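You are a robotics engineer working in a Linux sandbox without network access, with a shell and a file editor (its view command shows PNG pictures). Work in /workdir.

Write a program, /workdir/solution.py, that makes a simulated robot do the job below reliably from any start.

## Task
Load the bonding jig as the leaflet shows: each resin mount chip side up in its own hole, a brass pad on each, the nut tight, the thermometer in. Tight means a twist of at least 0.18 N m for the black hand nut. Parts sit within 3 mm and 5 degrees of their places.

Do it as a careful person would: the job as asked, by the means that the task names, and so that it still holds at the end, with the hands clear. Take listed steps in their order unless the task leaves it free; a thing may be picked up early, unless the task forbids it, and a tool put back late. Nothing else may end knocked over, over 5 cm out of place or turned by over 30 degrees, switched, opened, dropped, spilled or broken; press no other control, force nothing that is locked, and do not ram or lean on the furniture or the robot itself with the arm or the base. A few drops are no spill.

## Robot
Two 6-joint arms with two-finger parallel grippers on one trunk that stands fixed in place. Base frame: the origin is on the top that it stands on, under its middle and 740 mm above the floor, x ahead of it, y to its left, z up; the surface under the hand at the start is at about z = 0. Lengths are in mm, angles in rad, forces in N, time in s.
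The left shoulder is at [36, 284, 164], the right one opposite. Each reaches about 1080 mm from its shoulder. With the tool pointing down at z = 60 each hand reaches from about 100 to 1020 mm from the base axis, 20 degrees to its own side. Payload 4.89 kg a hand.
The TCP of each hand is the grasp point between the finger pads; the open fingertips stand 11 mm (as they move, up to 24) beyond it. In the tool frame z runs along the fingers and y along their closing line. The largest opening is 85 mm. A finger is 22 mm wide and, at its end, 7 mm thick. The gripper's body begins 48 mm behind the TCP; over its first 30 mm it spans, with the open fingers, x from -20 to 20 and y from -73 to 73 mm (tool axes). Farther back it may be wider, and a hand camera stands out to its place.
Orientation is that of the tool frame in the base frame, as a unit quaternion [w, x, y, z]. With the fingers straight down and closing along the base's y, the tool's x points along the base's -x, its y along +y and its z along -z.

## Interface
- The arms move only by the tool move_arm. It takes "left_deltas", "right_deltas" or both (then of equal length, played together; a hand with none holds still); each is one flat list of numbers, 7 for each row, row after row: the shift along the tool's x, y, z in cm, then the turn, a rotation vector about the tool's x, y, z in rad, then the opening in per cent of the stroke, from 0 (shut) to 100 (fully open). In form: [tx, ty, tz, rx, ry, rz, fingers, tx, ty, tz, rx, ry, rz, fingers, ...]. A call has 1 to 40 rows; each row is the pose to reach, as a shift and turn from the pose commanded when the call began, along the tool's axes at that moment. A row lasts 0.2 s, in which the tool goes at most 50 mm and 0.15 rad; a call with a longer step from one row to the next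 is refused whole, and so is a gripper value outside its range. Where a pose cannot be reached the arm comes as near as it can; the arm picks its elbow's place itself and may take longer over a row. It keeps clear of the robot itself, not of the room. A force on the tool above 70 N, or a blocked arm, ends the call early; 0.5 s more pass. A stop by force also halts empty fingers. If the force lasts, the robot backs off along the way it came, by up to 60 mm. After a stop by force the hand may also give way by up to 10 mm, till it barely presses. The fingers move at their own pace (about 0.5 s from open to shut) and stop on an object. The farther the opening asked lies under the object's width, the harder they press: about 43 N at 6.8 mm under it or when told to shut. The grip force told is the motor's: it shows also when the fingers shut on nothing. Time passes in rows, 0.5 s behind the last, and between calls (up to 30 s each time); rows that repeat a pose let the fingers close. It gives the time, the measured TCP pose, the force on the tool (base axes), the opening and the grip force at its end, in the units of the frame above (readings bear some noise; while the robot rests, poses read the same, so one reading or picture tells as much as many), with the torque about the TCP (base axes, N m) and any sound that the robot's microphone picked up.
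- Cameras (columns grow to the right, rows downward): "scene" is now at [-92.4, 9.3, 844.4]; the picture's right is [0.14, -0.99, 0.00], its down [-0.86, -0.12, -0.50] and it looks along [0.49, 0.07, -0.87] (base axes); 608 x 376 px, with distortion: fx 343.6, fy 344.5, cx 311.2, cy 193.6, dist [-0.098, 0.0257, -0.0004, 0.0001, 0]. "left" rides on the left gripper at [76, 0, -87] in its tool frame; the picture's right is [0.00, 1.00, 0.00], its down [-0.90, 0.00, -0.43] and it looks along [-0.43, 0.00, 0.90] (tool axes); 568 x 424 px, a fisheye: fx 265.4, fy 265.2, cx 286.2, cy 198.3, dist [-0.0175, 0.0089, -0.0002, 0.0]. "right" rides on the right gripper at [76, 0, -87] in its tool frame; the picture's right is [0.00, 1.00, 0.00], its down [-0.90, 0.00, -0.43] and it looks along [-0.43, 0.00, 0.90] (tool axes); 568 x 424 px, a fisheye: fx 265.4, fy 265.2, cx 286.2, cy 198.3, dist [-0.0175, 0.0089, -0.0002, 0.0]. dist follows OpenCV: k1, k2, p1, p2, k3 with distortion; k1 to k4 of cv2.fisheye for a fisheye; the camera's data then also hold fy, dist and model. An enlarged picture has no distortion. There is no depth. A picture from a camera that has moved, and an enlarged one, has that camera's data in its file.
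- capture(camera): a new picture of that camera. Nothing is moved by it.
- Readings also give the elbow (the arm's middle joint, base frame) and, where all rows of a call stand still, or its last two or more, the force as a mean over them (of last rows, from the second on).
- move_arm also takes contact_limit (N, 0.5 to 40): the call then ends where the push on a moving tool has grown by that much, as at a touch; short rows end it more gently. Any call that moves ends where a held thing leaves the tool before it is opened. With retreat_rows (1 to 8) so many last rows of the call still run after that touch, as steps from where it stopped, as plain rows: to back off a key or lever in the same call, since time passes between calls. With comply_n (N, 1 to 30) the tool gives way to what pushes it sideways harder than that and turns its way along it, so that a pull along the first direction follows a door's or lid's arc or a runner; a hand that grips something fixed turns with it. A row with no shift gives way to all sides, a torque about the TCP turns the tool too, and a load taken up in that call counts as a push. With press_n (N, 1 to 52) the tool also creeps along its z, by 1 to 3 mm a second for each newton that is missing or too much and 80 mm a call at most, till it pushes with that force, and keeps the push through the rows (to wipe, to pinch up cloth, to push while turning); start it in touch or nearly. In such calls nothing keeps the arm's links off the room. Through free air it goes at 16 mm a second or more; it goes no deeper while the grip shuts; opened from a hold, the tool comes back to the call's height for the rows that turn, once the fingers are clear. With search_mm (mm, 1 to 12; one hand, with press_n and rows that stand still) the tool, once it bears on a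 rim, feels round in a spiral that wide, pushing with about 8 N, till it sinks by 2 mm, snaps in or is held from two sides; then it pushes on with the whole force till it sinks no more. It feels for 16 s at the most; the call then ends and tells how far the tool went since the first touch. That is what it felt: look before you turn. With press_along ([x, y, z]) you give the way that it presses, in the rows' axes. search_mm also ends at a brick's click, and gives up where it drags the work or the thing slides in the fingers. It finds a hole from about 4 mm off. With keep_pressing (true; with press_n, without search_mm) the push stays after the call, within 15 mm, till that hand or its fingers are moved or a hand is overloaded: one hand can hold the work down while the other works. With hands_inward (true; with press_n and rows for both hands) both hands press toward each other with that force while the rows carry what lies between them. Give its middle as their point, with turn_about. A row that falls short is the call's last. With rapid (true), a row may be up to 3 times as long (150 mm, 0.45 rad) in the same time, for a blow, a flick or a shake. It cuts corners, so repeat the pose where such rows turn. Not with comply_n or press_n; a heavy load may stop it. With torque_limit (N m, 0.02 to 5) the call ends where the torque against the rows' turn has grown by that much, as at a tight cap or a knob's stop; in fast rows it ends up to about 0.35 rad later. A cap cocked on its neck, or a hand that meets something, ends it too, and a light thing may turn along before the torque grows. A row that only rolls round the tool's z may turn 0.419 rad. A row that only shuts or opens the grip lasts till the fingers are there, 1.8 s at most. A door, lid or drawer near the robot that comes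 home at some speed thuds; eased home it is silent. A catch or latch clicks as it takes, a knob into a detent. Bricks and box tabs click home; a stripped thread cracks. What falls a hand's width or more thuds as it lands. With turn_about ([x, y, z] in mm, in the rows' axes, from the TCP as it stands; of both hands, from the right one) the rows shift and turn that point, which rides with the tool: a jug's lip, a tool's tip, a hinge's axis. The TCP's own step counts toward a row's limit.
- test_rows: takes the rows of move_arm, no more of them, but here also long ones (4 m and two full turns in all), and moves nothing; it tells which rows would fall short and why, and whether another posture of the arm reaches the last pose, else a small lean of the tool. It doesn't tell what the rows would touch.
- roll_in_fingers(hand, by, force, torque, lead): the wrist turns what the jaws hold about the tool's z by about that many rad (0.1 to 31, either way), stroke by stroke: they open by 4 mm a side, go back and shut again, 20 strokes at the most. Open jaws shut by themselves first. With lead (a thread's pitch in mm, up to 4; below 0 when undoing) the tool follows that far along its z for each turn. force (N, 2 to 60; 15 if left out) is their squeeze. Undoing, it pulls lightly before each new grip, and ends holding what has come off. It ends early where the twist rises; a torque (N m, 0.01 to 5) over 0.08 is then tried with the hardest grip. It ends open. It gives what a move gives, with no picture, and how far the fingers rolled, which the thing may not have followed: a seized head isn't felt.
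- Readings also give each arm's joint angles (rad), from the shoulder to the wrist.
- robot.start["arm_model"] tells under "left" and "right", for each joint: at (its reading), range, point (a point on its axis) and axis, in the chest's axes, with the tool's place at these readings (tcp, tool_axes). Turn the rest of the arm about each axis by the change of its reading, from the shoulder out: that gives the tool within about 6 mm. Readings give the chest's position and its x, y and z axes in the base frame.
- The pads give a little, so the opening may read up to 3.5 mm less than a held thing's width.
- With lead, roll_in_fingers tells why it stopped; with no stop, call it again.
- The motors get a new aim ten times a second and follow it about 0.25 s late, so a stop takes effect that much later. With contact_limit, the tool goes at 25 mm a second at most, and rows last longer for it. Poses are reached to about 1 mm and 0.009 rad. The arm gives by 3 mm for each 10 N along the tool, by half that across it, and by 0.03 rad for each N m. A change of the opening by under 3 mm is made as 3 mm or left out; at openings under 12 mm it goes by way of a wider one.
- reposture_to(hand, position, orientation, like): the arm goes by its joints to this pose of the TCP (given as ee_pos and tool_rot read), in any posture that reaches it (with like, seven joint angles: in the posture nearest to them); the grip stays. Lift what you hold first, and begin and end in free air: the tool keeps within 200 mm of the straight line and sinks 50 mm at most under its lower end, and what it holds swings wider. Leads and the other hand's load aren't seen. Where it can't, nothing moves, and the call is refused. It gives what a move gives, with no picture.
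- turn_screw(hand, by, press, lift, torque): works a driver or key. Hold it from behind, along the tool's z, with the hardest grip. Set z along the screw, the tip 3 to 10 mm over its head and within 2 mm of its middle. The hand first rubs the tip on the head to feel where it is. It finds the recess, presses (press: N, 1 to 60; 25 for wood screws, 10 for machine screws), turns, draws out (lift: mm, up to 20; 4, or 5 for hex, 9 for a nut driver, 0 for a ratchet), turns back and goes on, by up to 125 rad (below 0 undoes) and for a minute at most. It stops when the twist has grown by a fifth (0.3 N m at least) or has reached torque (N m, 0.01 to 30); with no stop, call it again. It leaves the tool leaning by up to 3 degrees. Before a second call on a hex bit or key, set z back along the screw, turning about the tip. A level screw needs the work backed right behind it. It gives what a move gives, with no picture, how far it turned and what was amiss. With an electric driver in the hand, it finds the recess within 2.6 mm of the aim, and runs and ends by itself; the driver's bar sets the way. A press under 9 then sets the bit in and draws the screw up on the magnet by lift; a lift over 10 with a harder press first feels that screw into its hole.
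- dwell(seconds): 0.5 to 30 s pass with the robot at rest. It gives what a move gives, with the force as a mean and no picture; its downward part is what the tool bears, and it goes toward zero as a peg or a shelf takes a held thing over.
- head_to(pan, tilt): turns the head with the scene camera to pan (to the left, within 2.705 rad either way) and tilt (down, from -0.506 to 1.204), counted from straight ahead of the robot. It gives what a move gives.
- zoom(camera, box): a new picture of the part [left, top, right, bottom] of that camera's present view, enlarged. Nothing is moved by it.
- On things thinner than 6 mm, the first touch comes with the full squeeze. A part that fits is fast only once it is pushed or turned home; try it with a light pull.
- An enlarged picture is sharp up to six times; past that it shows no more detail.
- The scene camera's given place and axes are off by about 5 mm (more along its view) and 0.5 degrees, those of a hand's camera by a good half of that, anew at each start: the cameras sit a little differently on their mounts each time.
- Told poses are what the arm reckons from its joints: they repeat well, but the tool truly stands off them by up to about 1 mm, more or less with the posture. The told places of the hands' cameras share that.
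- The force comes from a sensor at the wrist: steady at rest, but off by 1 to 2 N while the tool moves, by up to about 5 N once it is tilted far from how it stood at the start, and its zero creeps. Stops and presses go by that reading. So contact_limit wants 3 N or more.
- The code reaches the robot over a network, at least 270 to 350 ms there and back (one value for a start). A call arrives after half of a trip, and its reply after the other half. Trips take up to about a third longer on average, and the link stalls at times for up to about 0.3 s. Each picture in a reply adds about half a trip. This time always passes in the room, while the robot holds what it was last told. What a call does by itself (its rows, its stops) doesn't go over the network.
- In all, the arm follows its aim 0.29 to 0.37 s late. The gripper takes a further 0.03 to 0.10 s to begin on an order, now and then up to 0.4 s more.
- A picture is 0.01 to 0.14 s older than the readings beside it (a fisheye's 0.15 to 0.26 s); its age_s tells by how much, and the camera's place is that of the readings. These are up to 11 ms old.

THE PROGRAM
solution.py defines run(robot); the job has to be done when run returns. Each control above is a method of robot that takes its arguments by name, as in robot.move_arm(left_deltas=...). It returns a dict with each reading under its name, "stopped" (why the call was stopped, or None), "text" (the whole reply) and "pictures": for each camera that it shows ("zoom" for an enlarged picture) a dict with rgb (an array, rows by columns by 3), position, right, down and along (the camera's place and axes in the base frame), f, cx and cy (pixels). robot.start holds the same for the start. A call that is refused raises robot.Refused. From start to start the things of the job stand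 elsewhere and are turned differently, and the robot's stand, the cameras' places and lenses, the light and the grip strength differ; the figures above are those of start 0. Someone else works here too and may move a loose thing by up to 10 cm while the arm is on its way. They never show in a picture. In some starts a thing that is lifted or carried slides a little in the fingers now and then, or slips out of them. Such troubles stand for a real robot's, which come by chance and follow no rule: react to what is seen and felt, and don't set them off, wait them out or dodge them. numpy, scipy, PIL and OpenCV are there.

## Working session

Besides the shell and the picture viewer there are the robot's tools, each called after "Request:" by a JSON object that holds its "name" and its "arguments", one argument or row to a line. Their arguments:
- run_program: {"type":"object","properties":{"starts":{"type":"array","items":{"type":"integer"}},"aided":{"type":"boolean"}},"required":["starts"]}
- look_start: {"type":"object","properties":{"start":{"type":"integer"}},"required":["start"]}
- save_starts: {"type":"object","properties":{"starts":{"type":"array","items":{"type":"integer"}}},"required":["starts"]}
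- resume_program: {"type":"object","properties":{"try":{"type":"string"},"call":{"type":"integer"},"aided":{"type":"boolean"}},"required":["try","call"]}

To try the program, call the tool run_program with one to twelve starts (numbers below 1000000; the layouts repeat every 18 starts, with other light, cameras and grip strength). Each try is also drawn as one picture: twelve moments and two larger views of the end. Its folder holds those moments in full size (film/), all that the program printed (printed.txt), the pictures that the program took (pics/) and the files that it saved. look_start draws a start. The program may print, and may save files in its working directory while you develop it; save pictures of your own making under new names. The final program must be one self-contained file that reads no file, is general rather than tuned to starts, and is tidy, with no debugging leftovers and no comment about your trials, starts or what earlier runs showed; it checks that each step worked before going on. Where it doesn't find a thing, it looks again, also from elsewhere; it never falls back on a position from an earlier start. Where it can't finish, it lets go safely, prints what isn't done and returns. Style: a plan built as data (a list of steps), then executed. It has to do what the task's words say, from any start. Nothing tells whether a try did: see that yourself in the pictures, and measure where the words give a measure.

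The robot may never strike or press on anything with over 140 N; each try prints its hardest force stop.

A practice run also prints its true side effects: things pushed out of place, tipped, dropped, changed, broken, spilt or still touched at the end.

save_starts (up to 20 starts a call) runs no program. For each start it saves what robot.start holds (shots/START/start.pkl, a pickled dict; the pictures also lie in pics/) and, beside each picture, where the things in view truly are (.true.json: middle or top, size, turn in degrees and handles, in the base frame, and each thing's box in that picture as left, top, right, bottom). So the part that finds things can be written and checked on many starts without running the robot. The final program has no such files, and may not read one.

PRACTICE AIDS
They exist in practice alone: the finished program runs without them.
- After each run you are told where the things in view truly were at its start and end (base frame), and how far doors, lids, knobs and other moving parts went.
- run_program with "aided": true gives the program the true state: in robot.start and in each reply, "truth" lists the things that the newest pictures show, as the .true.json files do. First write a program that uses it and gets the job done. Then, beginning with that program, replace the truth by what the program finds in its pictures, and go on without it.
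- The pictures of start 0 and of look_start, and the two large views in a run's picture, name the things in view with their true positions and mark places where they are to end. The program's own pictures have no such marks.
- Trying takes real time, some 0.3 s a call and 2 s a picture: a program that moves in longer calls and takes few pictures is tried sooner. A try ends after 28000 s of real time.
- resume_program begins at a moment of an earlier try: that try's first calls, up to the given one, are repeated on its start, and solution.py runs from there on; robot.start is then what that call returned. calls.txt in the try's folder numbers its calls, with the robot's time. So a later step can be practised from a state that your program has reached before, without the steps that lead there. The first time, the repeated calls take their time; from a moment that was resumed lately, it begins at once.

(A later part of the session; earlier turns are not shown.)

```bash
cd /workdir; ls; ls src dev; wc -l src/*.py
```

```text
dev
pics
runs
shots
solution.py
src
start0
dev:
build.py
debug.py
dims.py
dims2.py
ed.py
leaf.py
lib.py
m.py
meas.py
mi.py
mont.py
p1.py
p2.py
p3.py
p4.py
p5.py
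probe_lib.py
reach.py
resume.py
s010_260.pkl
sum.py
t_base.py
t_dims3.py
t_ident.py
t_plan.py
t_regrasp.py
t_small.py
t_spot.py
t_survey0.py
t_survey1.py
x_drop.py
x_survey.py

src:
a_head.py
b_shapes.py
c_vision.py
d_arm.py
e_scene.py
f_grasp.py
g_job.py
  113 src/a_head.py
  225 src/b_shapes.py
  323 src/c_vision.py
  204 src/d_arm.py
  323 src/e_scene.py
  141 src/f_grasp.py
  472 src/g_job.py
 1801 total
```

```bash
cd /workdir; cat src/g_job.py
```

```text
# ---------------------------------------------------------------------------------------------
# The job

@dataclass(eq=False)
class Step:
    """What to do (a method of Job) with which part, and where it is then, in the jig's frame."""
    action: str
    part: str
    kind: Kind = None
    colour: str = None
    seat: tuple = None
    hand: str = None

    def __str__(self):
        return f"{self.action} the {self.part}"


PLAN = [
    Step("find", "jig"),
    Step("prepare", "right hand", hand="right"),
    Step("prepare", "left hand", hand="left"),
    Step("place", "locating disc", DISCS, "pale", (0, 0, BED)),
    *[Step("place", f"{colour} mount", MOUNTS, colour, (*hole_place(k), BED))
      for k, colour in enumerate(MOUNTS.colours)],
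    *[Step("place", f"pad on the {colour} mount", PADS, "brass", (*hole_place(k), BED + 17))
      for k, colour in enumerate(MOUNTS.colours)],
    Step("place", "pressure plate", PLATES, "pale", (0, 0, BED + 29)),
    Step("place", "buffer sleeve", SLEEVES, "red", (0, 0, BED + 51)),
    Step("place", "washer", WASHERS, "pale", (0, 0, BED + 67)),
    Step("place", "hand nut", NUTS, "black", (0, 0, BED + 80)),
    Step("tighten", "hand nut", NUTS, "black", (0, 0, BED + 72)),
    Step("place", "thermometer", THERMOMETERS, "pale", (*WELL_AT, BED + 2.3)),
]
TRIES = 10
TWIST = 0.3
JIG_SPREAD = (30, 30, 1.5, 0.003, 0.003, 0.3)
# Where to look for a part, from the jig's middle, with y toward the part's own tray.
LOOKOUTS = ((0, 255), (130, 180), (30, 420), (-110, 130), (0, 0), (0, -255), (130, -180), (-110, -130), (30, -420))


class Job:
    """Carries out steps.  arms[0] is the working arm, and `grasp` the transfer that it began last."""

    def __init__(self, robot):
        self.robot = robot
        self.scene = Scene()
        self.arms = [Arm(robot, name) for name in HANDS]
        self.done = []
        self.grasp = self.trouble_at = None

    @property
    def arm(self):
        return self.arms[0]

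    def seat(self, step):
        return self.scene.jig @ Pose(step.seat)

    def execute(self, plan):
        """Do the first step that isn't done, again and again; returns the steps that are left."""
        tries = Counter()
        while (left := [step for step in plan if step not in self.done]) and tries[left[0]] < TRIES:
            step = left[0]
            note("==", step)  # dbg
            try:
                tries[step] += 1
                if self.trouble_at is not None:
                    self.recover(step)
                if [s for s in plan if s not in self.done] == left:
                    getattr(self, step.action)(step)
                    dump(self)  # dbg
            except (Trouble, self.robot.Refused) as trouble:
                print(f"While trying to {step}: {trouble}")
                note("TROUBLE", trouble, self.arm.pose.p)  # dbg
                self.trouble_at = self.arm.pose.p * (1, 1, 0)
        return left

    # -- Getting ready

    def find(self, step):
        """Lift both hands out of the view, and find the jig from the head."""
        for arm in self.arms:
            arm.go(Pose((*arm.pose.p[:2], max(arm.pose.p[2], 420)), arm.pose.R))
        for arm in self.arms:
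            arm.follow([arm.arc(arm.pose, self.parking(arm))])
        for look in (None, (0, 1.05), (0.4, 1.0), (-0.4, 1.0)):
            if look:
                self.robot.head_to(pan=look[0], tilt=look[1])
            if self.scene.find_jig_and_leaflet(View(self.robot.capture(camera="scene")["pictures"]["scene"])):
                return self.done.append(step)
        raise Trouble("the jig and its leaflet were not seen")

    def prepare(self, step):
        """Calibrate a hand's camera, and note what lies on its side."""
        self.take_turn(next(arm for arm in self.arms if arm.name == step.hand))
        self.calibrate()
        self.survey(self.scene.jig.p + self.arm.side * 255 * EY)
        self.done.append(step)

    @staticmethod
    def parking(arm):
        return Pose(arm.foot * (1, 1, 0) + (500, 50 * arm.side, 440), hand_axes(0))

    def take_turn(self, arm):
        """Make this the working arm, with the other one out of its way."""
        if arm is not self.arm:
            self.park()
            self.arms.reverse()

    def park(self):
        if apart(self.arm.pose, self.parking(self.arm))[0] > 20:
            self.arm.travel(self.parking(self.arm), self.scene.relief())

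    def calibrate(self):
        """Learn how the hand's camera sits, from the bare base seen from three sides."""
        arm, scene = self.arm, self.scene
        for _ in range(3):
            views = []
            for yaw in (-2.1, 0, 2.1):
                arm.travel(Pose(scene.jig.p + 205 * EZ, hand_axes(yaw - 0.6 * arm.side)), scene.relief())
                if not views:
                    self.find_jig(quarters=4)
                views.append(arm.look(scene.jig.p + 30 * EZ, 130))
            error, jig = calibrate(views, scene.jig)
            fits = [refine(view, Body(BASE, jig), spread=JIG_SPREAD) for view in views]
            note("calibrated", arm.name, error.p, rotvec_of(error.R) * 1000, jig.p, jig.yaw, [(round(f.quality, 2), f.pose.p - jig.p) for f in fits])  # dbg
            if all(fit.quality > 0.5 and apart(fit.pose, jig)[0] < 1.5 for fit in fits):
                arm.mount_error, scene.jig = error, jig
                return
        raise Trouble(f"the {arm.name} camera could not be calibrated")

    # -- Looking

    def find_jig(self, quarters=1):
        """Find the jig in a wide picture, wherever it has been pushed."""
        scene = self.scene
        view, shape = self.arm.look(scene.jig.p, 300), scene.assembly().shape
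        guesses = [upright(p, scene.jig.yaw + 0.1 * k) for p in tiles(scene.jig.p, 110, 110, 55) for k in range(-3, 4)]
        rough = locate(view, shape, guesses, 40, spread=STANDING).pose
        fit = max((refine(view, Body(shape, rough @ upright((0, 0, 0), k * np.pi / 2)), spread=STANDING)
                   for k in range(quarters)), key=lambda fit: fit.quality)
        note("find_jig", fit.pose.p, fit.pose.yaw, fit.quality)  # dbg
        show("findjig", view, [Body(shape, fit.pose)])  # dbg
        if fit.quality < 0.35:
            raise Trouble("the jig was not found")
        scene.jig = upright(fit.pose.p * (1, 1, 0), fit.pose.yaw)

    def vantage(self, relief, start, body):
        """The hand's pose near start from which its camera sees most of a body."""
        def worth(pose):
            if arm.posture(pose)[1] < 0 or relief.lift(pose.to_world(points), 12) > -10:
                return -np.inf
            return np.log(len(arm.eye(pose).outline(body, spacing=6)[0]) + 1) - 0.004 * apart(pose, start)[0]

        arm = self.arm
        points = arm.points(arm.load)
        shifts = [0 * EX, 60 * EZ] + [r * heading(a) for r in (60, 120) for a in np.arange(8) * np.pi / 4]
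        return max((start.shifted(shift) for shift in shifts), key=worth)

    def measure_jig(self, hand):
        """Look at the jig from near a pose given in its frame, till it is seen where it is thought to be."""
        arm, scene = self.arm, self.scene
        for _ in range(4):
            relief, believed = scene.relief(), scene.jig
            arm.travel(self.vantage(relief, believed @ hand, scene.assembly()), relief)
            view = arm.look(believed.p + 35 * EZ, 125)
            fit = locate(view, BASE, [believed], 10, [scene.stack()], JIG_SPREAD)
            note("jig", fit.pose.p, fit.pose.yaw, rotvec_of(swing(EZ, fit.pose.axis)) * 1000, fit.quality, fit.count)  # dbg
            show("jig", view, [Body(BASE, fit.pose)], [scene.stack()])  # dbg
            if fit.quality < 0.5:
                arm.travel(Pose(believed.p + 260 * EZ, arm.pose.R), relief)
                self.find_jig()
                continue
            scene.jig = upright(fit.pose.p * (1, 1, 0), fit.pose.yaw)
            if level_distance(fit.pose.p, believed.p) < 3:
                return view, fit.pose
        raise Trouble("the jig could not be measured")

    def measure_load(self):
        """See how the part really sits in the fingers."""
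        arm = self.arm
        shape, believed = arm.load.shape, arm.pose @ arm.load.pose
        view = arm.look(middle_of(Body(shape, believed)), 1.1 * shape.radius + 22)
        view.blockers.pop()
        x, y, z = arm.pose.R.T
        pinch = arm.pose.p + z * (fingertip(arm.width) - 5)
        guesses = [believed.turned(turn(y * angle), pinch) for angle in (0, -0.12, 0.12, -0.3, 0.3, -0.5, 0.5)]
        fit = locate(view, shape, guesses, 15, spread=(4, 1, 4, 0.03, 0.2, 0.05), axes=arm.pose.R, plane=(x, z))
        show("load", view, [Body(shape, fit.pose)])  # dbg
        held = arm.pose.inverse() @ fit.pose  # dbg
        note("load", held.p - arm.load.pose.p, np.degrees(rotvec_of(held.R @ arm.load.pose.R.T)), fit.quality, fit.count, arm.width)  # dbg
        if fit.quality < 0.35:
            raise Trouble("it could not be made out in the fingers")
        # One picture tells the depth to about 2 mm only: unless the part slid, the grasp tells it better.
        seen, height = middle_of(Body(shape, fit.pose)), middle_of(Body(shape, believed))[2]
        trust_grasp = abs(seen[2] - height) < 2.2 and shape is not THERMOMETER
        arm.load = Body(shape, arm.pose.inverse() @ fit.pose.shifted((view.at_height(seen, height) - seen) * trust_grasp))
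        if shape is MOUNT and fit.pose.axis @ unit(view.camera.p - fit.pose.p) > 0.4 and not view.chip_shows(fit.pose):
            raise Trouble("its chip is not on top")

    def survey(self, middle, faintest=0.16):
        """Look down on the table round a point, and closely at every spot with that much clutter."""
        scene, relief = self.scene, self.scene.relief()
        options = [(abs(yaw) + lean + level_distance(middle, arm.foot) / 200, arm,
                    Pose(middle * (1, 1, 0) + 20 * heading(yaw) + 290 * EZ, hand_axes(yaw, lean)))
                   for arm in self.arms for yaw in np.arange(-5, 7) * np.pi / 6 for lean in (0, 0.3)]
        for _, arm, pose in sorted(options, key=lambda option: option[0]):
            if arm.posture(pose)[1] > 0 and relief.lift(pose.to_world(arm.points()), 12) < -10:
                self.take_turn(arm)
                arm.travel(pose, relief)
                scene.survey(arm.look, middle, faintest)
                to_place = [step.kind for step in PLAN if step.action == "place" and step not in self.done]
                scene.keep_likeliest(Counter(to_place + [HOLDERS]))
                note("survey", middle, [(KINDS.index(s.kind), s.colour, s.pose.p.round(), round(np.degrees(s.pose.tilt)), round(s.merit, 2)) for s in scene.loose])  # dbg
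                return

    def seek(self, step):
        """The step's part as last seen; if there is no sure sighting of it, look round for one."""
        side = 1 if step.kind in (DISCS, MOUNTS, THERMOMETERS) else -1
        for lookout in (*LOOKOUTS, None):
            seen = self.scene.sighting(step.kind, step.colour, self.seat(step).p)
            if seen and (seen.merit > 0.53 or not lookout):
                return seen
            if lookout:
                self.survey(self.scene.jig.p + vec(*lookout, 0) * (1, side, 1), faintest=0.1)
        raise Trouble("it was not found")

    def check(self, step, looks=(None, 0, 1.6, -1.6)):
        """Note a step as done if a picture, from here or from some side, shows its part in its seat."""
        scene, shape = self.scene, step.kind.shape
        scene.seated[step.part] = Body(shape, Pose(step.seat))
        self.done = [other for other in self.done if other is not step]
        try:
            for yaw in looks:
                if yaw is not None:
                    self.measure_jig(Pose((*step.seat[:2], POST_TOP + 60), hand_axes(yaw)))
                view = self.arm.look(scene.jig.to_world(middle_of(scene.seated[step.part])), shape.radius + 25)
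                if scene.confirm(view, step.part, step.kind, step.colour):
                    self.done.append(step)
                    return True
            return False
        finally:
            if all(other.part != step.part for other in self.done):
                del scene.seated[step.part]

    # -- Handling

    def choose(self, relief, options):
        """The first of some transfers that the robot itself says it can carry out."""
        tried = {arm: [] for arm in self.arms}
        for transfer in options:
            arm, pick, place = transfer.arm, transfer.pick, transfer.place
            if len(tried[arm]) > 10 or any(apart(pick, other)[1] < 0.3 for other in tried[arm]):
                continue
            tried[arm].append(pick)
            over_pick, over_place = pick.shifted(EZ * HOVER), place.shifted(EZ * HOVER)
            try:
                legs = [*arm.route(arm.pose, over_pick, relief), straight(over_pick, pick),
                        *arm.route(pick, over_place, relief), straight(over_place, place)]
            except Trouble:
                continue
            self.take_turn(arm)
            counts = (1, 12, 1, 1, 1, 12, 1, 1)
            if arm.reaches([leg(k / count) for leg, count in zip(legs, counts) for k in range(1, count + 1)]):
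                note("transfer", arm.name, "cost", transfer.cost, "hold", transfer.hold.cost, transfer.hold.width, "lean", np.pi - pick.tilt, np.pi - place.tilt, "tilt", transfer.seen.pose.tilt, transfer.goal.pose.tilt, transfer.goal.pose.p.round())  # dbg
                return transfer
            note("unreachable", arm.name, transfer.cost)  # dbg
        return None

    def to_seat(self, step, seen):
        """A transfer straight to the seat.  A washer is gripped at its full depth for that."""
        kind, relief = seen.kind, self.scene.relief(seen)
        holds = [hold for hold in seating_holds(kind) if kind is not WASHERS or not hold.cost]
        goal = Goal(0, self.seat(step), kind.play, max(POST_TOP + 15 - step.seat[2], HOVER))
        return self.choose(relief, transfers(list(self.arms), relief, seen, holds, [goal], kind.shape.symmetry))

    def to_tray(self, seen):
        """A transfer to a roomy place on a tray, which leaves the part as near upright as may be."""
        kind, relief = seen.kind, self.scene.relief(seen)
        goals = rests(self.arms, relief, kind, self.scene.free_spots(relief, kind.shape.radius))
        return self.choose(relief, transfers(list(self.arms), relief, seen, shifting_holds(kind), goals))

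    def next_transfer(self, step, seen):
        """The transfer that seats a part, or else one that makes this easier; tells which of the two."""
        strays = [other for other in self.scene.strays() if other.kind is not seen.kind]
        fallen = seen.pose.tilt > 0.6 and seen.kind is not THERMOMETERS
        if not strays and not fallen and (transfer := self.to_seat(step, seen)):
            return transfer, True
        beside = sorted((other for other in self.scene.loose if other.kind.depths and other is not seen
                         and level_distance(other.middle, seen.middle) < 50 + other.kind.shape.radius),
                        key=lambda other: level_distance(other.middle, seen.middle))
        for part in strays + [seen] + beside:
            if transfer := self.to_tray(part):
                return transfer, False
        self.scene.loose.remove(seen)
        raise Trouble("there is no way to take hold of it")

    def approach(self, step):
        """Bring a hand over the part that is to be moved next, measure it afresh and plan its transfer."""
        for _ in range(5):
            seen = self.seek(step)
            transfer, _ = self.next_transfer(step, seen)
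            part = transfer.seen
            self.arm.travel(transfer.pick.shifted(EZ * HOVER), self.scene.relief())
            if not self.scene.examine(self.arm.look(part.middle, part.kind.shape.radius + 30), part):
                self.survey(part.middle)
                continue
            transfer, seating = self.next_transfer(step, seen)
            if transfer.seen is part:
                return transfer, seating
        raise Trouble("it was not where it seemed to be")

    def pick(self, transfer):
        arm, scene = self.arm, self.scene
        seen, hold, pose = transfer.seen, transfer.hold, transfer.pick
        arm.opening = open_width(hold)
        relief = scene.relief()
        above = max(relief.lift(pose.to_world(hand_points(round(hold.width))[0]), 8), 0) + 8
        arm.travel(pose.shifted(EZ * HOVER), relief)
        arm.go(pose.shifted(EZ * above))
        if seen.kind is WASHERS:
            if arm.feel(pose.shifted(-5 * EZ), limit=5, step=1.2):
                arm.go(arm.pose.shifted(EZ * (fingertip(hold.width) - fingertip(arm.width) + 0.3)))
        else:
            arm.feel(pose, step=5)
        if apart(arm.pose, pose)[0] > 3:
            raise Trouble("the fingers met something")
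        arm.set_opening(0)
        note("grip", arm.width, arm.pose.p - pose.p, arm.force)  # dbg
        if not hold.width - 4 < arm.width < hold.width + 2.5:
            raise Trouble("the fingers did not get hold of it")
        planned, held = pose.inverse() @ seen.pose, arm.pose.inverse() @ seen.pose
        arm.load, self.grasp = Body(seen.kind.shape, held.shifted((planned.p - held.p) * EY)), transfer
        scene.loose.remove(seen)
        if seen.kind is THERMOMETERS and seen.pose.tilt < 0.2:
            scene.loose.append(Sighting(HOLDERS, seen.pose, 0.0, {"black": 0.0}))

    def hand_for(self, target, planned):
        """The hand's pose that brings its load to a target, as near to the planned one as its symmetry allows."""
        shape, held = self.arm.load
        spin = (target.inverse() @ planned @ held).yaw
        if shape.symmetry < NUT.symmetry:
            spin -= wrap(spin, 2 * np.pi / shape.symmetry)
        return target @ upright((0, 0, 0), spin) @ held.inverse()

    def find_seat(self, step, place):
        """Where a step's seat is now, seen from above a pose of the hand (in the jig's frame)."""
        view, jig = self.measure_jig(place.shifted(EZ * (POST_TOP + 15 - step.seat[2])))
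        if step.kind in (MOUNTS, PADS):
            disc = refine(view, Body(self.scene.stack().shape, jig), [Body(BASE, jig)], (0.7, 0.7, 1e-4, 1e-6, 1e-6, 0.01))
            note("guide", disc.pose.to_world(vec(*step.seat)) - jig.to_world(vec(*step.seat)), disc.quality, disc.count)  # dbg
            jig = disc.pose if disc.quality > 0.4 else jig
        return upright(jig.to_world(vec(*step.seat)), jig.yaw)

    def set_in(self, step, place):
        """Carry the load to the jig and lower it into its seat."""
        arm, scene, kind = self.arm, self.scene, step.kind
        place = scene.jig.inverse() @ place
        for _ in range(3):
            seat = self.find_seat(step, place)
            self.measure_load()
            relief, goal = scene.relief(), self.hand_for(seat, scene.jig @ place)
            if hand_lift(relief, self.grasp.hold, goal.shifted(EZ * kind.play), 0) > 2 or arm.posture(goal)[1] < -5:
                raise Trouble("it sits badly in the fingers")
            entry = relief.lift(seat.to_world(part_points(kind.shape)), 4)
            arm.travel(goal.shifted(EZ * (entry + 25)), relief)
            arm.go(goal.shifted(EZ * (entry + 10)))
            touched = arm.feel(goal.shifted(-7 * EZ), step=3 if entry > 20 else 2)
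            note("lowered", touched, arm.pose.p - goal.p, arm.force, "entry", entry)  # dbg
            highest = kind.play + (1.6 if kind is PADS else 2.8)
            if (arm.pose.p - goal.p)[2] > highest:
                arm.search(3)
                note("searched", arm.pose.p - goal.p, arm.force)  # dbg
            if touched and -5 < (arm.pose.p - goal.p)[2] < highest:
                return
        raise Trouble("it did not go into its seat")

    def let_go(self, opening):
        """Open the fingers that far and draw the hand straight up, till it is clear."""
        arm = self.arm
        arm.load = None
        arm.set_opening(min(opening, FULL_OPENING))
        rise = self.scene.relief().lift(arm.pose.to_world(arm.points()), 6)
        arm.go(arm.pose.shifted(EZ * max(rise + 8, 45)))
        arm.opening = FULL_OPENING

    def set_down(self, goal):
        """Put the load down on a tray, with the hand at about that pose."""
        arm, seen = self.arm, self.grasp.seen
        arm.travel(goal.shifted(22 * EZ), self.scene.relief())
        arm.feel(goal.shifted(-10 * EZ), limit=5)
        seen.pose = settled(Body(seen.kind.shape, arm.pose @ arm.load.pose), TRAY_FLOOR)
        self.scene.loose.append(seen)
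        self.let_go(open_width(self.grasp.hold))

    def put_back(self):
        """Get rid of a load safely: set it down as near upright as the hand can, or else as it hangs."""
        arm, kind, relief = self.arm, self.grasp.seen.kind, self.scene.relief()
        spots = self.scene.free_spots(relief, kind.shape.radius)
        hold = self.grasp.hold._replace(pose=arm.load.pose.inverse())
        ways = placings(arm, relief, hold, rests(self.arms, relief, kind, spots), ROUND)
        as_it_hangs = resting(kind.shape, (arm.pose @ arm.load.pose).R, spots[0]) @ hold.pose
        self.set_down(min(ways, key=lambda way: way[0] + 0.1 * apart(arm.pose, way[3])[1])[3] if ways else as_it_hangs)

    def make_safe(self):
        """Empty the working hand and take it out from between things."""
        if self.arm.load:
            self.put_back()
        elif self.scene.jig:
            self.let_go(self.arm.width + 2 * FINGER_GAP)

    def recover(self, step):
        """After a trouble: see that what could have been knocked still sits, and what lies round there."""
        self.make_safe()
        if step.kind:
            if level_distance(self.trouble_at, self.scene.jig.p) < 170:
                self.measure_jig(Pose(EZ * (POST_TOP + 70), hand_axes(0)))
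                exposed = [other for other in self.done if other.kind is PADS and step.kind in (PADS, PLATES)]
                for other in exposed:
                    self.check(other)
            self.survey(self.trouble_at)
        self.trouble_at = None

    # -- The steps

    def place(self, step):
        """Fetch a part and set it into its seat.  If that can't be done in one go, only make it easier."""
        seen = self.seek(step)
        if max(apart(seen.pose, self.seat(step))[0] / 4, seen.pose.tilt / 0.1) < 1 and self.check(step, (0, 1.6)):
            return self.scene.loose.remove(seen)
        transfer, seating = self.approach(step)
        self.pick(transfer)
        if not seating:
            return self.set_down(transfer.place)
        self.set_in(step, transfer.place)
        self.let_go(open_width(transfer.hold))
        if not self.check(step):
            raise Trouble("it does not sit in its seat")

    def tighten(self, step):
        """Run the nut down its thread and turn it till the wrist feels the twist."""
        arm, scene = self.arm, self.scene
        hold, relief = top_hold(NUTS, 6, 0), scene.relief()
        grip = min((pose for _, pose in ways_round(Pose(step.seat), hold, NUTS.sides, 0.2)),
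                   key=lambda pose: pose_cost(arm, relief, hold, (scene.jig @ pose).shifted(HOVER * EZ), 0))
        grip = self.measure_jig(grip.shifted(HOVER * EZ))[1] @ grip
        grip = Pose(grip.p, swing(grip.axis, -EZ) @ grip.R)
        arm.opening = open_width(hold) + 6
        arm.travel(grip.shifted(45 * EZ), scene.relief())
        arm.go(grip.shifted(25 * EZ))
        if arm.feel(grip, step=5):
            raise Trouble("the fingers met something")
        tight = any(arm.roll(TWIST) for _ in range(5))
        self.let_go(arm.opening)
        if not (tight and self.check(step)):
            raise Trouble("it did not come down tight")


def run(robot):
    robot = Logged(robot)  # dbg
    job = Job(robot)
    left = job.execute(PLAN)
    try:
        if left:
            job.make_safe()
        if job.scene.jig:
            job.park()
    except (Trouble, robot.Refused) as trouble:
        print(f"While clearing the hands: {trouble}")
    print("Not done: " + "; ".join(map(str, left)) if left else "The jig is loaded.")
    finish()  # dbg
```

```bash
cd /workdir; cat src/f_grasp.py; cat dev/x_drop.py; cat dev/sum.py; cat /tmp/d.py
```

```text
# ---------------------------------------------------------------------------------------------
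# Choosing how to hold a part

# A hold is the tool's pose in the part's frame.  A goal is where the part is to go; it may be let
# go `play` above that, and the hand has to be able to come from `rise` above.
Hold = namedtuple("Hold", "cost width pose")
Goal = namedtuple("Goal", "cost pose play rise", defaults=(0.5, 65.0))
Transfer = namedtuple("Transfer", "cost arm seen hold pick goal place")
FINGER_GAP = 3.5
HOVER = 65.0
LEANS = (0, 0.2, -0.2, 0.4, -0.4, 0.55, -0.55, 0.7, -0.7, 0.8, -0.8)
STEEPEST_LEAN = 1.15
LEAN_COST = 2.5


def top_hold(kind, depth, lean, cost=0.0):
    """A hold from above, with the fingers' lowest corner at that depth."""
    axes = hand_axes(0, lean)
    aside = np.sign(lean) * min(15 * abs(np.sin(lean)), 6, 1.4 * kind.shape.radius - 15.5)
    height = depth + (11 - abs(aside)) * abs(np.sin(lean))
    return Hold(cost, kind.width, Pose(EZ * height - axes @ vec(aside, 0, fingertip(kind.width)), axes))


def seating_holds(kind):
    """The holds with which a part can go into its seat."""
    return [top_hold(kind, depth, lean, rank) for rank, depth in enumerate(kind.depths) for lean in LEANS]


def shifting_holds(kind):
    """Holds with which a part can be moved or turned over: across its widest drum, or by its faces."""
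    def holds(width, middle, axes, bite):
        return [Hold(1 + (abs(aside) + less) / 8, width,
                     Pose(EZ * middle - axes @ vec(aside, 0, fingertip(width) - bite + less), axes))
                for aside in (0, 6, -6) for less in (0, 4)]

    found = seating_holds(kind)
    if kind not in LARGE_KINDS:
        drum = max(kind.shape.drums, key=lambda drum: drum.r)
        for lean in np.arange(-15, 17) * np.pi / 16:
            found += holds(2 * drum.r, (drum.lo + drum.hi) / 2, hand_axes(0, lean), 3 + 5 * abs(np.sin(lean)))
    if kind in (MOUNTS, SLEEVES, NUTS):
        for way in (-1, 1):
            found += holds(kind.shape.height, kind.shape.height / 2, turn(EX * way * np.pi / 2), 7)[:2]
    return found


def open_width(hold):
    return round(hold.width + 2 * FINGER_GAP)


def hand_lift(relief, hold, pose, margin=1):
    """How far the hand, open or shut on a part, would have to rise to be clear."""
    (open_fingers, rest), shut_fingers = hand_points(open_width(hold)), hand_points(round(hold.width))[0]
    return max(relief.lift(pose.to_world(np.vstack([open_fingers, shut_fingers])), margin) + 0.3,
               relief.lift(pose.to_world(rest), margin + 5) + 5)


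def pose_cost(arm, relief, hold, pose, rise=HOVER):
    """How awkward a pose of the hand is, there and `rise` above; infinite if it can't be taken."""
    roll, slack = arm.posture(pose)
    if slack < 0 or hand_lift(relief, hold, pose) > 0:
        return np.inf
    slack = min(slack, arm.posture(pose.shifted(EZ * rise))[1])
    if slack < 0:
        return np.inf
    tight = sum(hand_lift(relief, hold, pose, margin) > 0 for margin in (2, 4))
    lean = np.pi - pose.tilt
    stretch = level_distance(pose.p, arm.foot) / 850
    return LEAN_COST * lean ** 2 + 0.4 * tight + 0.6 * max(0, 1 - slack / 40) + 2 * stretch ** 4 + 0.03 * roll ** 2


@lru_cache(maxsize=None)
def spins(sides):
    return np.array([turn(EZ * 2 * np.pi * k / sides) for k in range(sides)])


def ways_round(pose, hold, sides, slant):
    """The hand's poses (with their side's number) for a hold from each side of a part at a pose.

    Left out are those that lean too far, or whose closing line is more than `slant` off level.
    """
    axes = pose.R @ spins(sides) @ hold.pose.R
    fit = (axes[:, 2, 2] < -np.cos(STEEPEST_LEAN)) & (np.abs(axes[:, 2, 1]) < np.sin(slant))
    return [(k, Pose(pose.to_world(spins(sides)[k] @ hold.pose.p), axes[k])) for k in np.flatnonzero(fit)]


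def placings(arm, relief, hold, goals, sides):
    """The ways to bring a held part to some goal, as (cost, side, goal, the hand's pose)."""
    ways = [(goal.cost + pose_cost(arm, relief, hold, pose.shifted(EZ * goal.play), goal.rise), k, goal, pose)
            for goal in goals for k, pose in ways_round(goal.pose, hold, sides, 0.2)]
    return [way for way in ways if way[0] < np.inf]


def transfers(arms, relief, seen, holds, goals, symmetry=ROUND):
    """The ways to take a part from where it lies to one of the goals, roughly the best first."""
    def least_cost(hold, tier):
        lean = np.pi - hold.pose.tilt
        return hold.cost + tier[0].cost + LEAN_COST * sum((lean - p.tilt) ** 2 for p in (seen.pose, tier[0].pose))

    @lru_cache(maxsize=None)
    def pickings(arm, hold):
        ways = [(pose_cost(arm, relief, hold, pose), k, pose) for k, pose in ways_round(seen.pose, hold, sides, 0.6)]
        return [way for way in ways if way[0] < np.inf]

    sides, tiers, waiting = seen.kind.sides, {}, []
    stride = max(1, sides // symmetry)
    for goal in sorted(goals, key=lambda goal: goal.cost):
        tiers.setdefault(round(goal.pose.tilt, 2), []).append(goal)
    pairs = sorted(((hold, tier) for hold in holds for tier in tiers.values()), key=lambda pair: least_cost(*pair))
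    for (hold, tier), following in zip(pairs, pairs[1:] + [None]):
        for arm in arms:
            places = placings(arm, relief, hold, tier, sides) if pickings(arm, hold) else []
            for pick_cost, k, pick in pickings(arm, hold):
                base = hold.cost + pick_cost + 0.06 * apart(arm.pose, pick)[1] + 0.3 * (arm is not arms[0])
                options = [Transfer(base + cost + 0.06 * apart(pick, place)[1], arm, seen, hold, pick, goal, place)
                           for cost, m, goal, place in places if (m - k) % stride == 0]
                waiting += sorted(options, key=lambda transfer: transfer.cost)[:1]
        waiting.sort(key=lambda transfer: transfer.cost)
        while waiting and (not following or waiting[0].cost <= least_cost(*following) + 0.8):
            yield waiting.pop(0)


def rests(arms, relief, kind, spots):
    """Goals on the trays: from the cheap ones a part tips upright, from the others it has to be turned further."""
    def goals_at(spot, yaw, costs):
        return [Goal(cost, resting(kind.shape, tipped(yaw, tilt), spot)) for tilt, cost in costs.items()]

    def next_cost(lying):
        return min([8] + [pose_cost(arm, relief, hold, pick) for hold in steep_holds for arm in arms
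                          for _, pick in ways_round(lying, hold, kind.sides, 0.2)])

    steep_holds = [top_hold(kind, kind.depths[0], lean) for lean in (0.8, -0.8)]
    goals = []
    for spot in spots:
        goals += goals_at(spot, 0, {0: 0, np.pi: 16})
        for yaw in np.arange(12) * np.pi / 6 if kind not in LARGE_KINDS else ():
            again = 4 + next_cost(resting(kind.shape, tipped(yaw, np.pi / 2), spot))
            goals += goals_at(spot, yaw, {0.3: 0.5, 0.55: 1.2, 1.3: again + 1, np.pi / 2: again, 1.85: again + 1})
    return [goal for goal in goals if kind is not THERMOMETERS or goal.pose.tilt > 1]
import random as _random
def run(robot):
    robot = Logged(robot)
    job = Job(robot)
    job.execute(PLAN[:3])
    rnd = _random.Random(int(job.scene.jig.p[0] * 1000))
    for name, lean, height in DROPS:
        step = next(s for s in PLAN if s.part == name)
        seen = job.seek(step)
        relief = job.scene.relief(seen)
        spot = job.scene.free_spot(seen.kind.shape.radius + 8, seen.middle)
        rest = resting(seen.kind.shape, tipped(rnd.choice([0, 1, 2, 3]) * np.pi / 2, lean), spot + EZ * height)
        transfer = job.choose(seen, rest, ROUND)
        if not transfer:
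            note("no drop", name)
            continue
        try:
            job.pick(seen, transfer)
            job.arm.travel(transfer.place, job.scene.relief())
            job.held.pose = rest
            job.scene.loose.append(job.held)
            job.let_go(70)
            job.held.merit_ = 0
            job.held.quality = 0.0
            note("dropped", name, spot)
        except Trouble as t:
            note("TROUBLE in drop", t)
    job.scene.loose = []
    for side in (-1, 1):
        job.survey(job.scene.jig.p + side * 255 * EY)
    dump(job)
    print("left:", [str(s) for s in job.execute(PLAN[:LAST])])
    job.make_safe()
    job.park()
    finish()
"""python dev/sum.py RUNPREFIX : one-screen summary of debug runs."""
import sys,glob,re,numpy as np
for run in sorted(r for a in sys.argv[1:] for r in glob.glob(f'/workdir/runs/{a}*')):
    L=open(run+'/log.txt').read().splitlines(); print('##',run.split('/')[-1],L[-1])
    step='';low={}
    nums=lambda s:[float(x) for x in re.findall(r'-?\d+\.?\d*',s)]
    def worst(k,v): low[k]=min(low.get(k,9),v)
    for l in L:
        w=l.split(); c=w[0]; t=' '.join(w[3:]); k=w[3]; n=nums(t)
        if k=='==': 
            if t==step: print(c,'again',t)
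            step=t; continue
        say=False
        if k=='unreachable': low['unreachable']=low.get('unreachable',0)+1
        if k in('TROUBLE','SOUND','searched') or k=='STOPPED' and 'twist' not in t: say=True
        if k=='load': worst(k,n[6]); say=np.linalg.norm(n[:3])>2.5 or np.linalg.norm(n[3:6])>3 or n[6]<.55
        if k=='examine': worst(k,n[7]); say=np.linalg.norm(n[3:6])>4 or n[6]>1 or n[7]<.58
        if k=='confirm': worst(k,n[4]); say=n[4]<.55 or np.hypot(*n[:2])>1.8 or abs(n[2])>1.5 or n[3]>2.5
        if k=='jig': worst(k,n[7]); say=n[7]<.6
        if k=='find_jig': say=n[4]<.55
        if k=='scene': worst('scene',n[3]); worst('leaflet',n[8])
        pass
        if k=='transfer': say=n[0]>2.5 or n[1]>0
        if k=='survey':
            it=re.findall(r'\((\d) (\w+) \[(.*?)\] (\d+) ([\d.]+)\)',t); print(c,'survey',len(it),'parts;',' '.join(f'{a}{b}[{p}]/{ti}/{float(m):.2f}' for a,b,p,ti,m in it if int(ti)>2 or float(m)<.62))
        if say: print(c,step[13:30],'|',t[:130])
    print('lowest',{k:round(v,2) for k,v in low.items()})
DROPS=[("blue mount",1.5,25),("orange mount",1.5,110),("green mount",1.2,70),("pad on the blue mount",1.5,30),("pad on the orange mount",1.4,110),("pad on the green mount",1.0,80)]
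LAST=16
```

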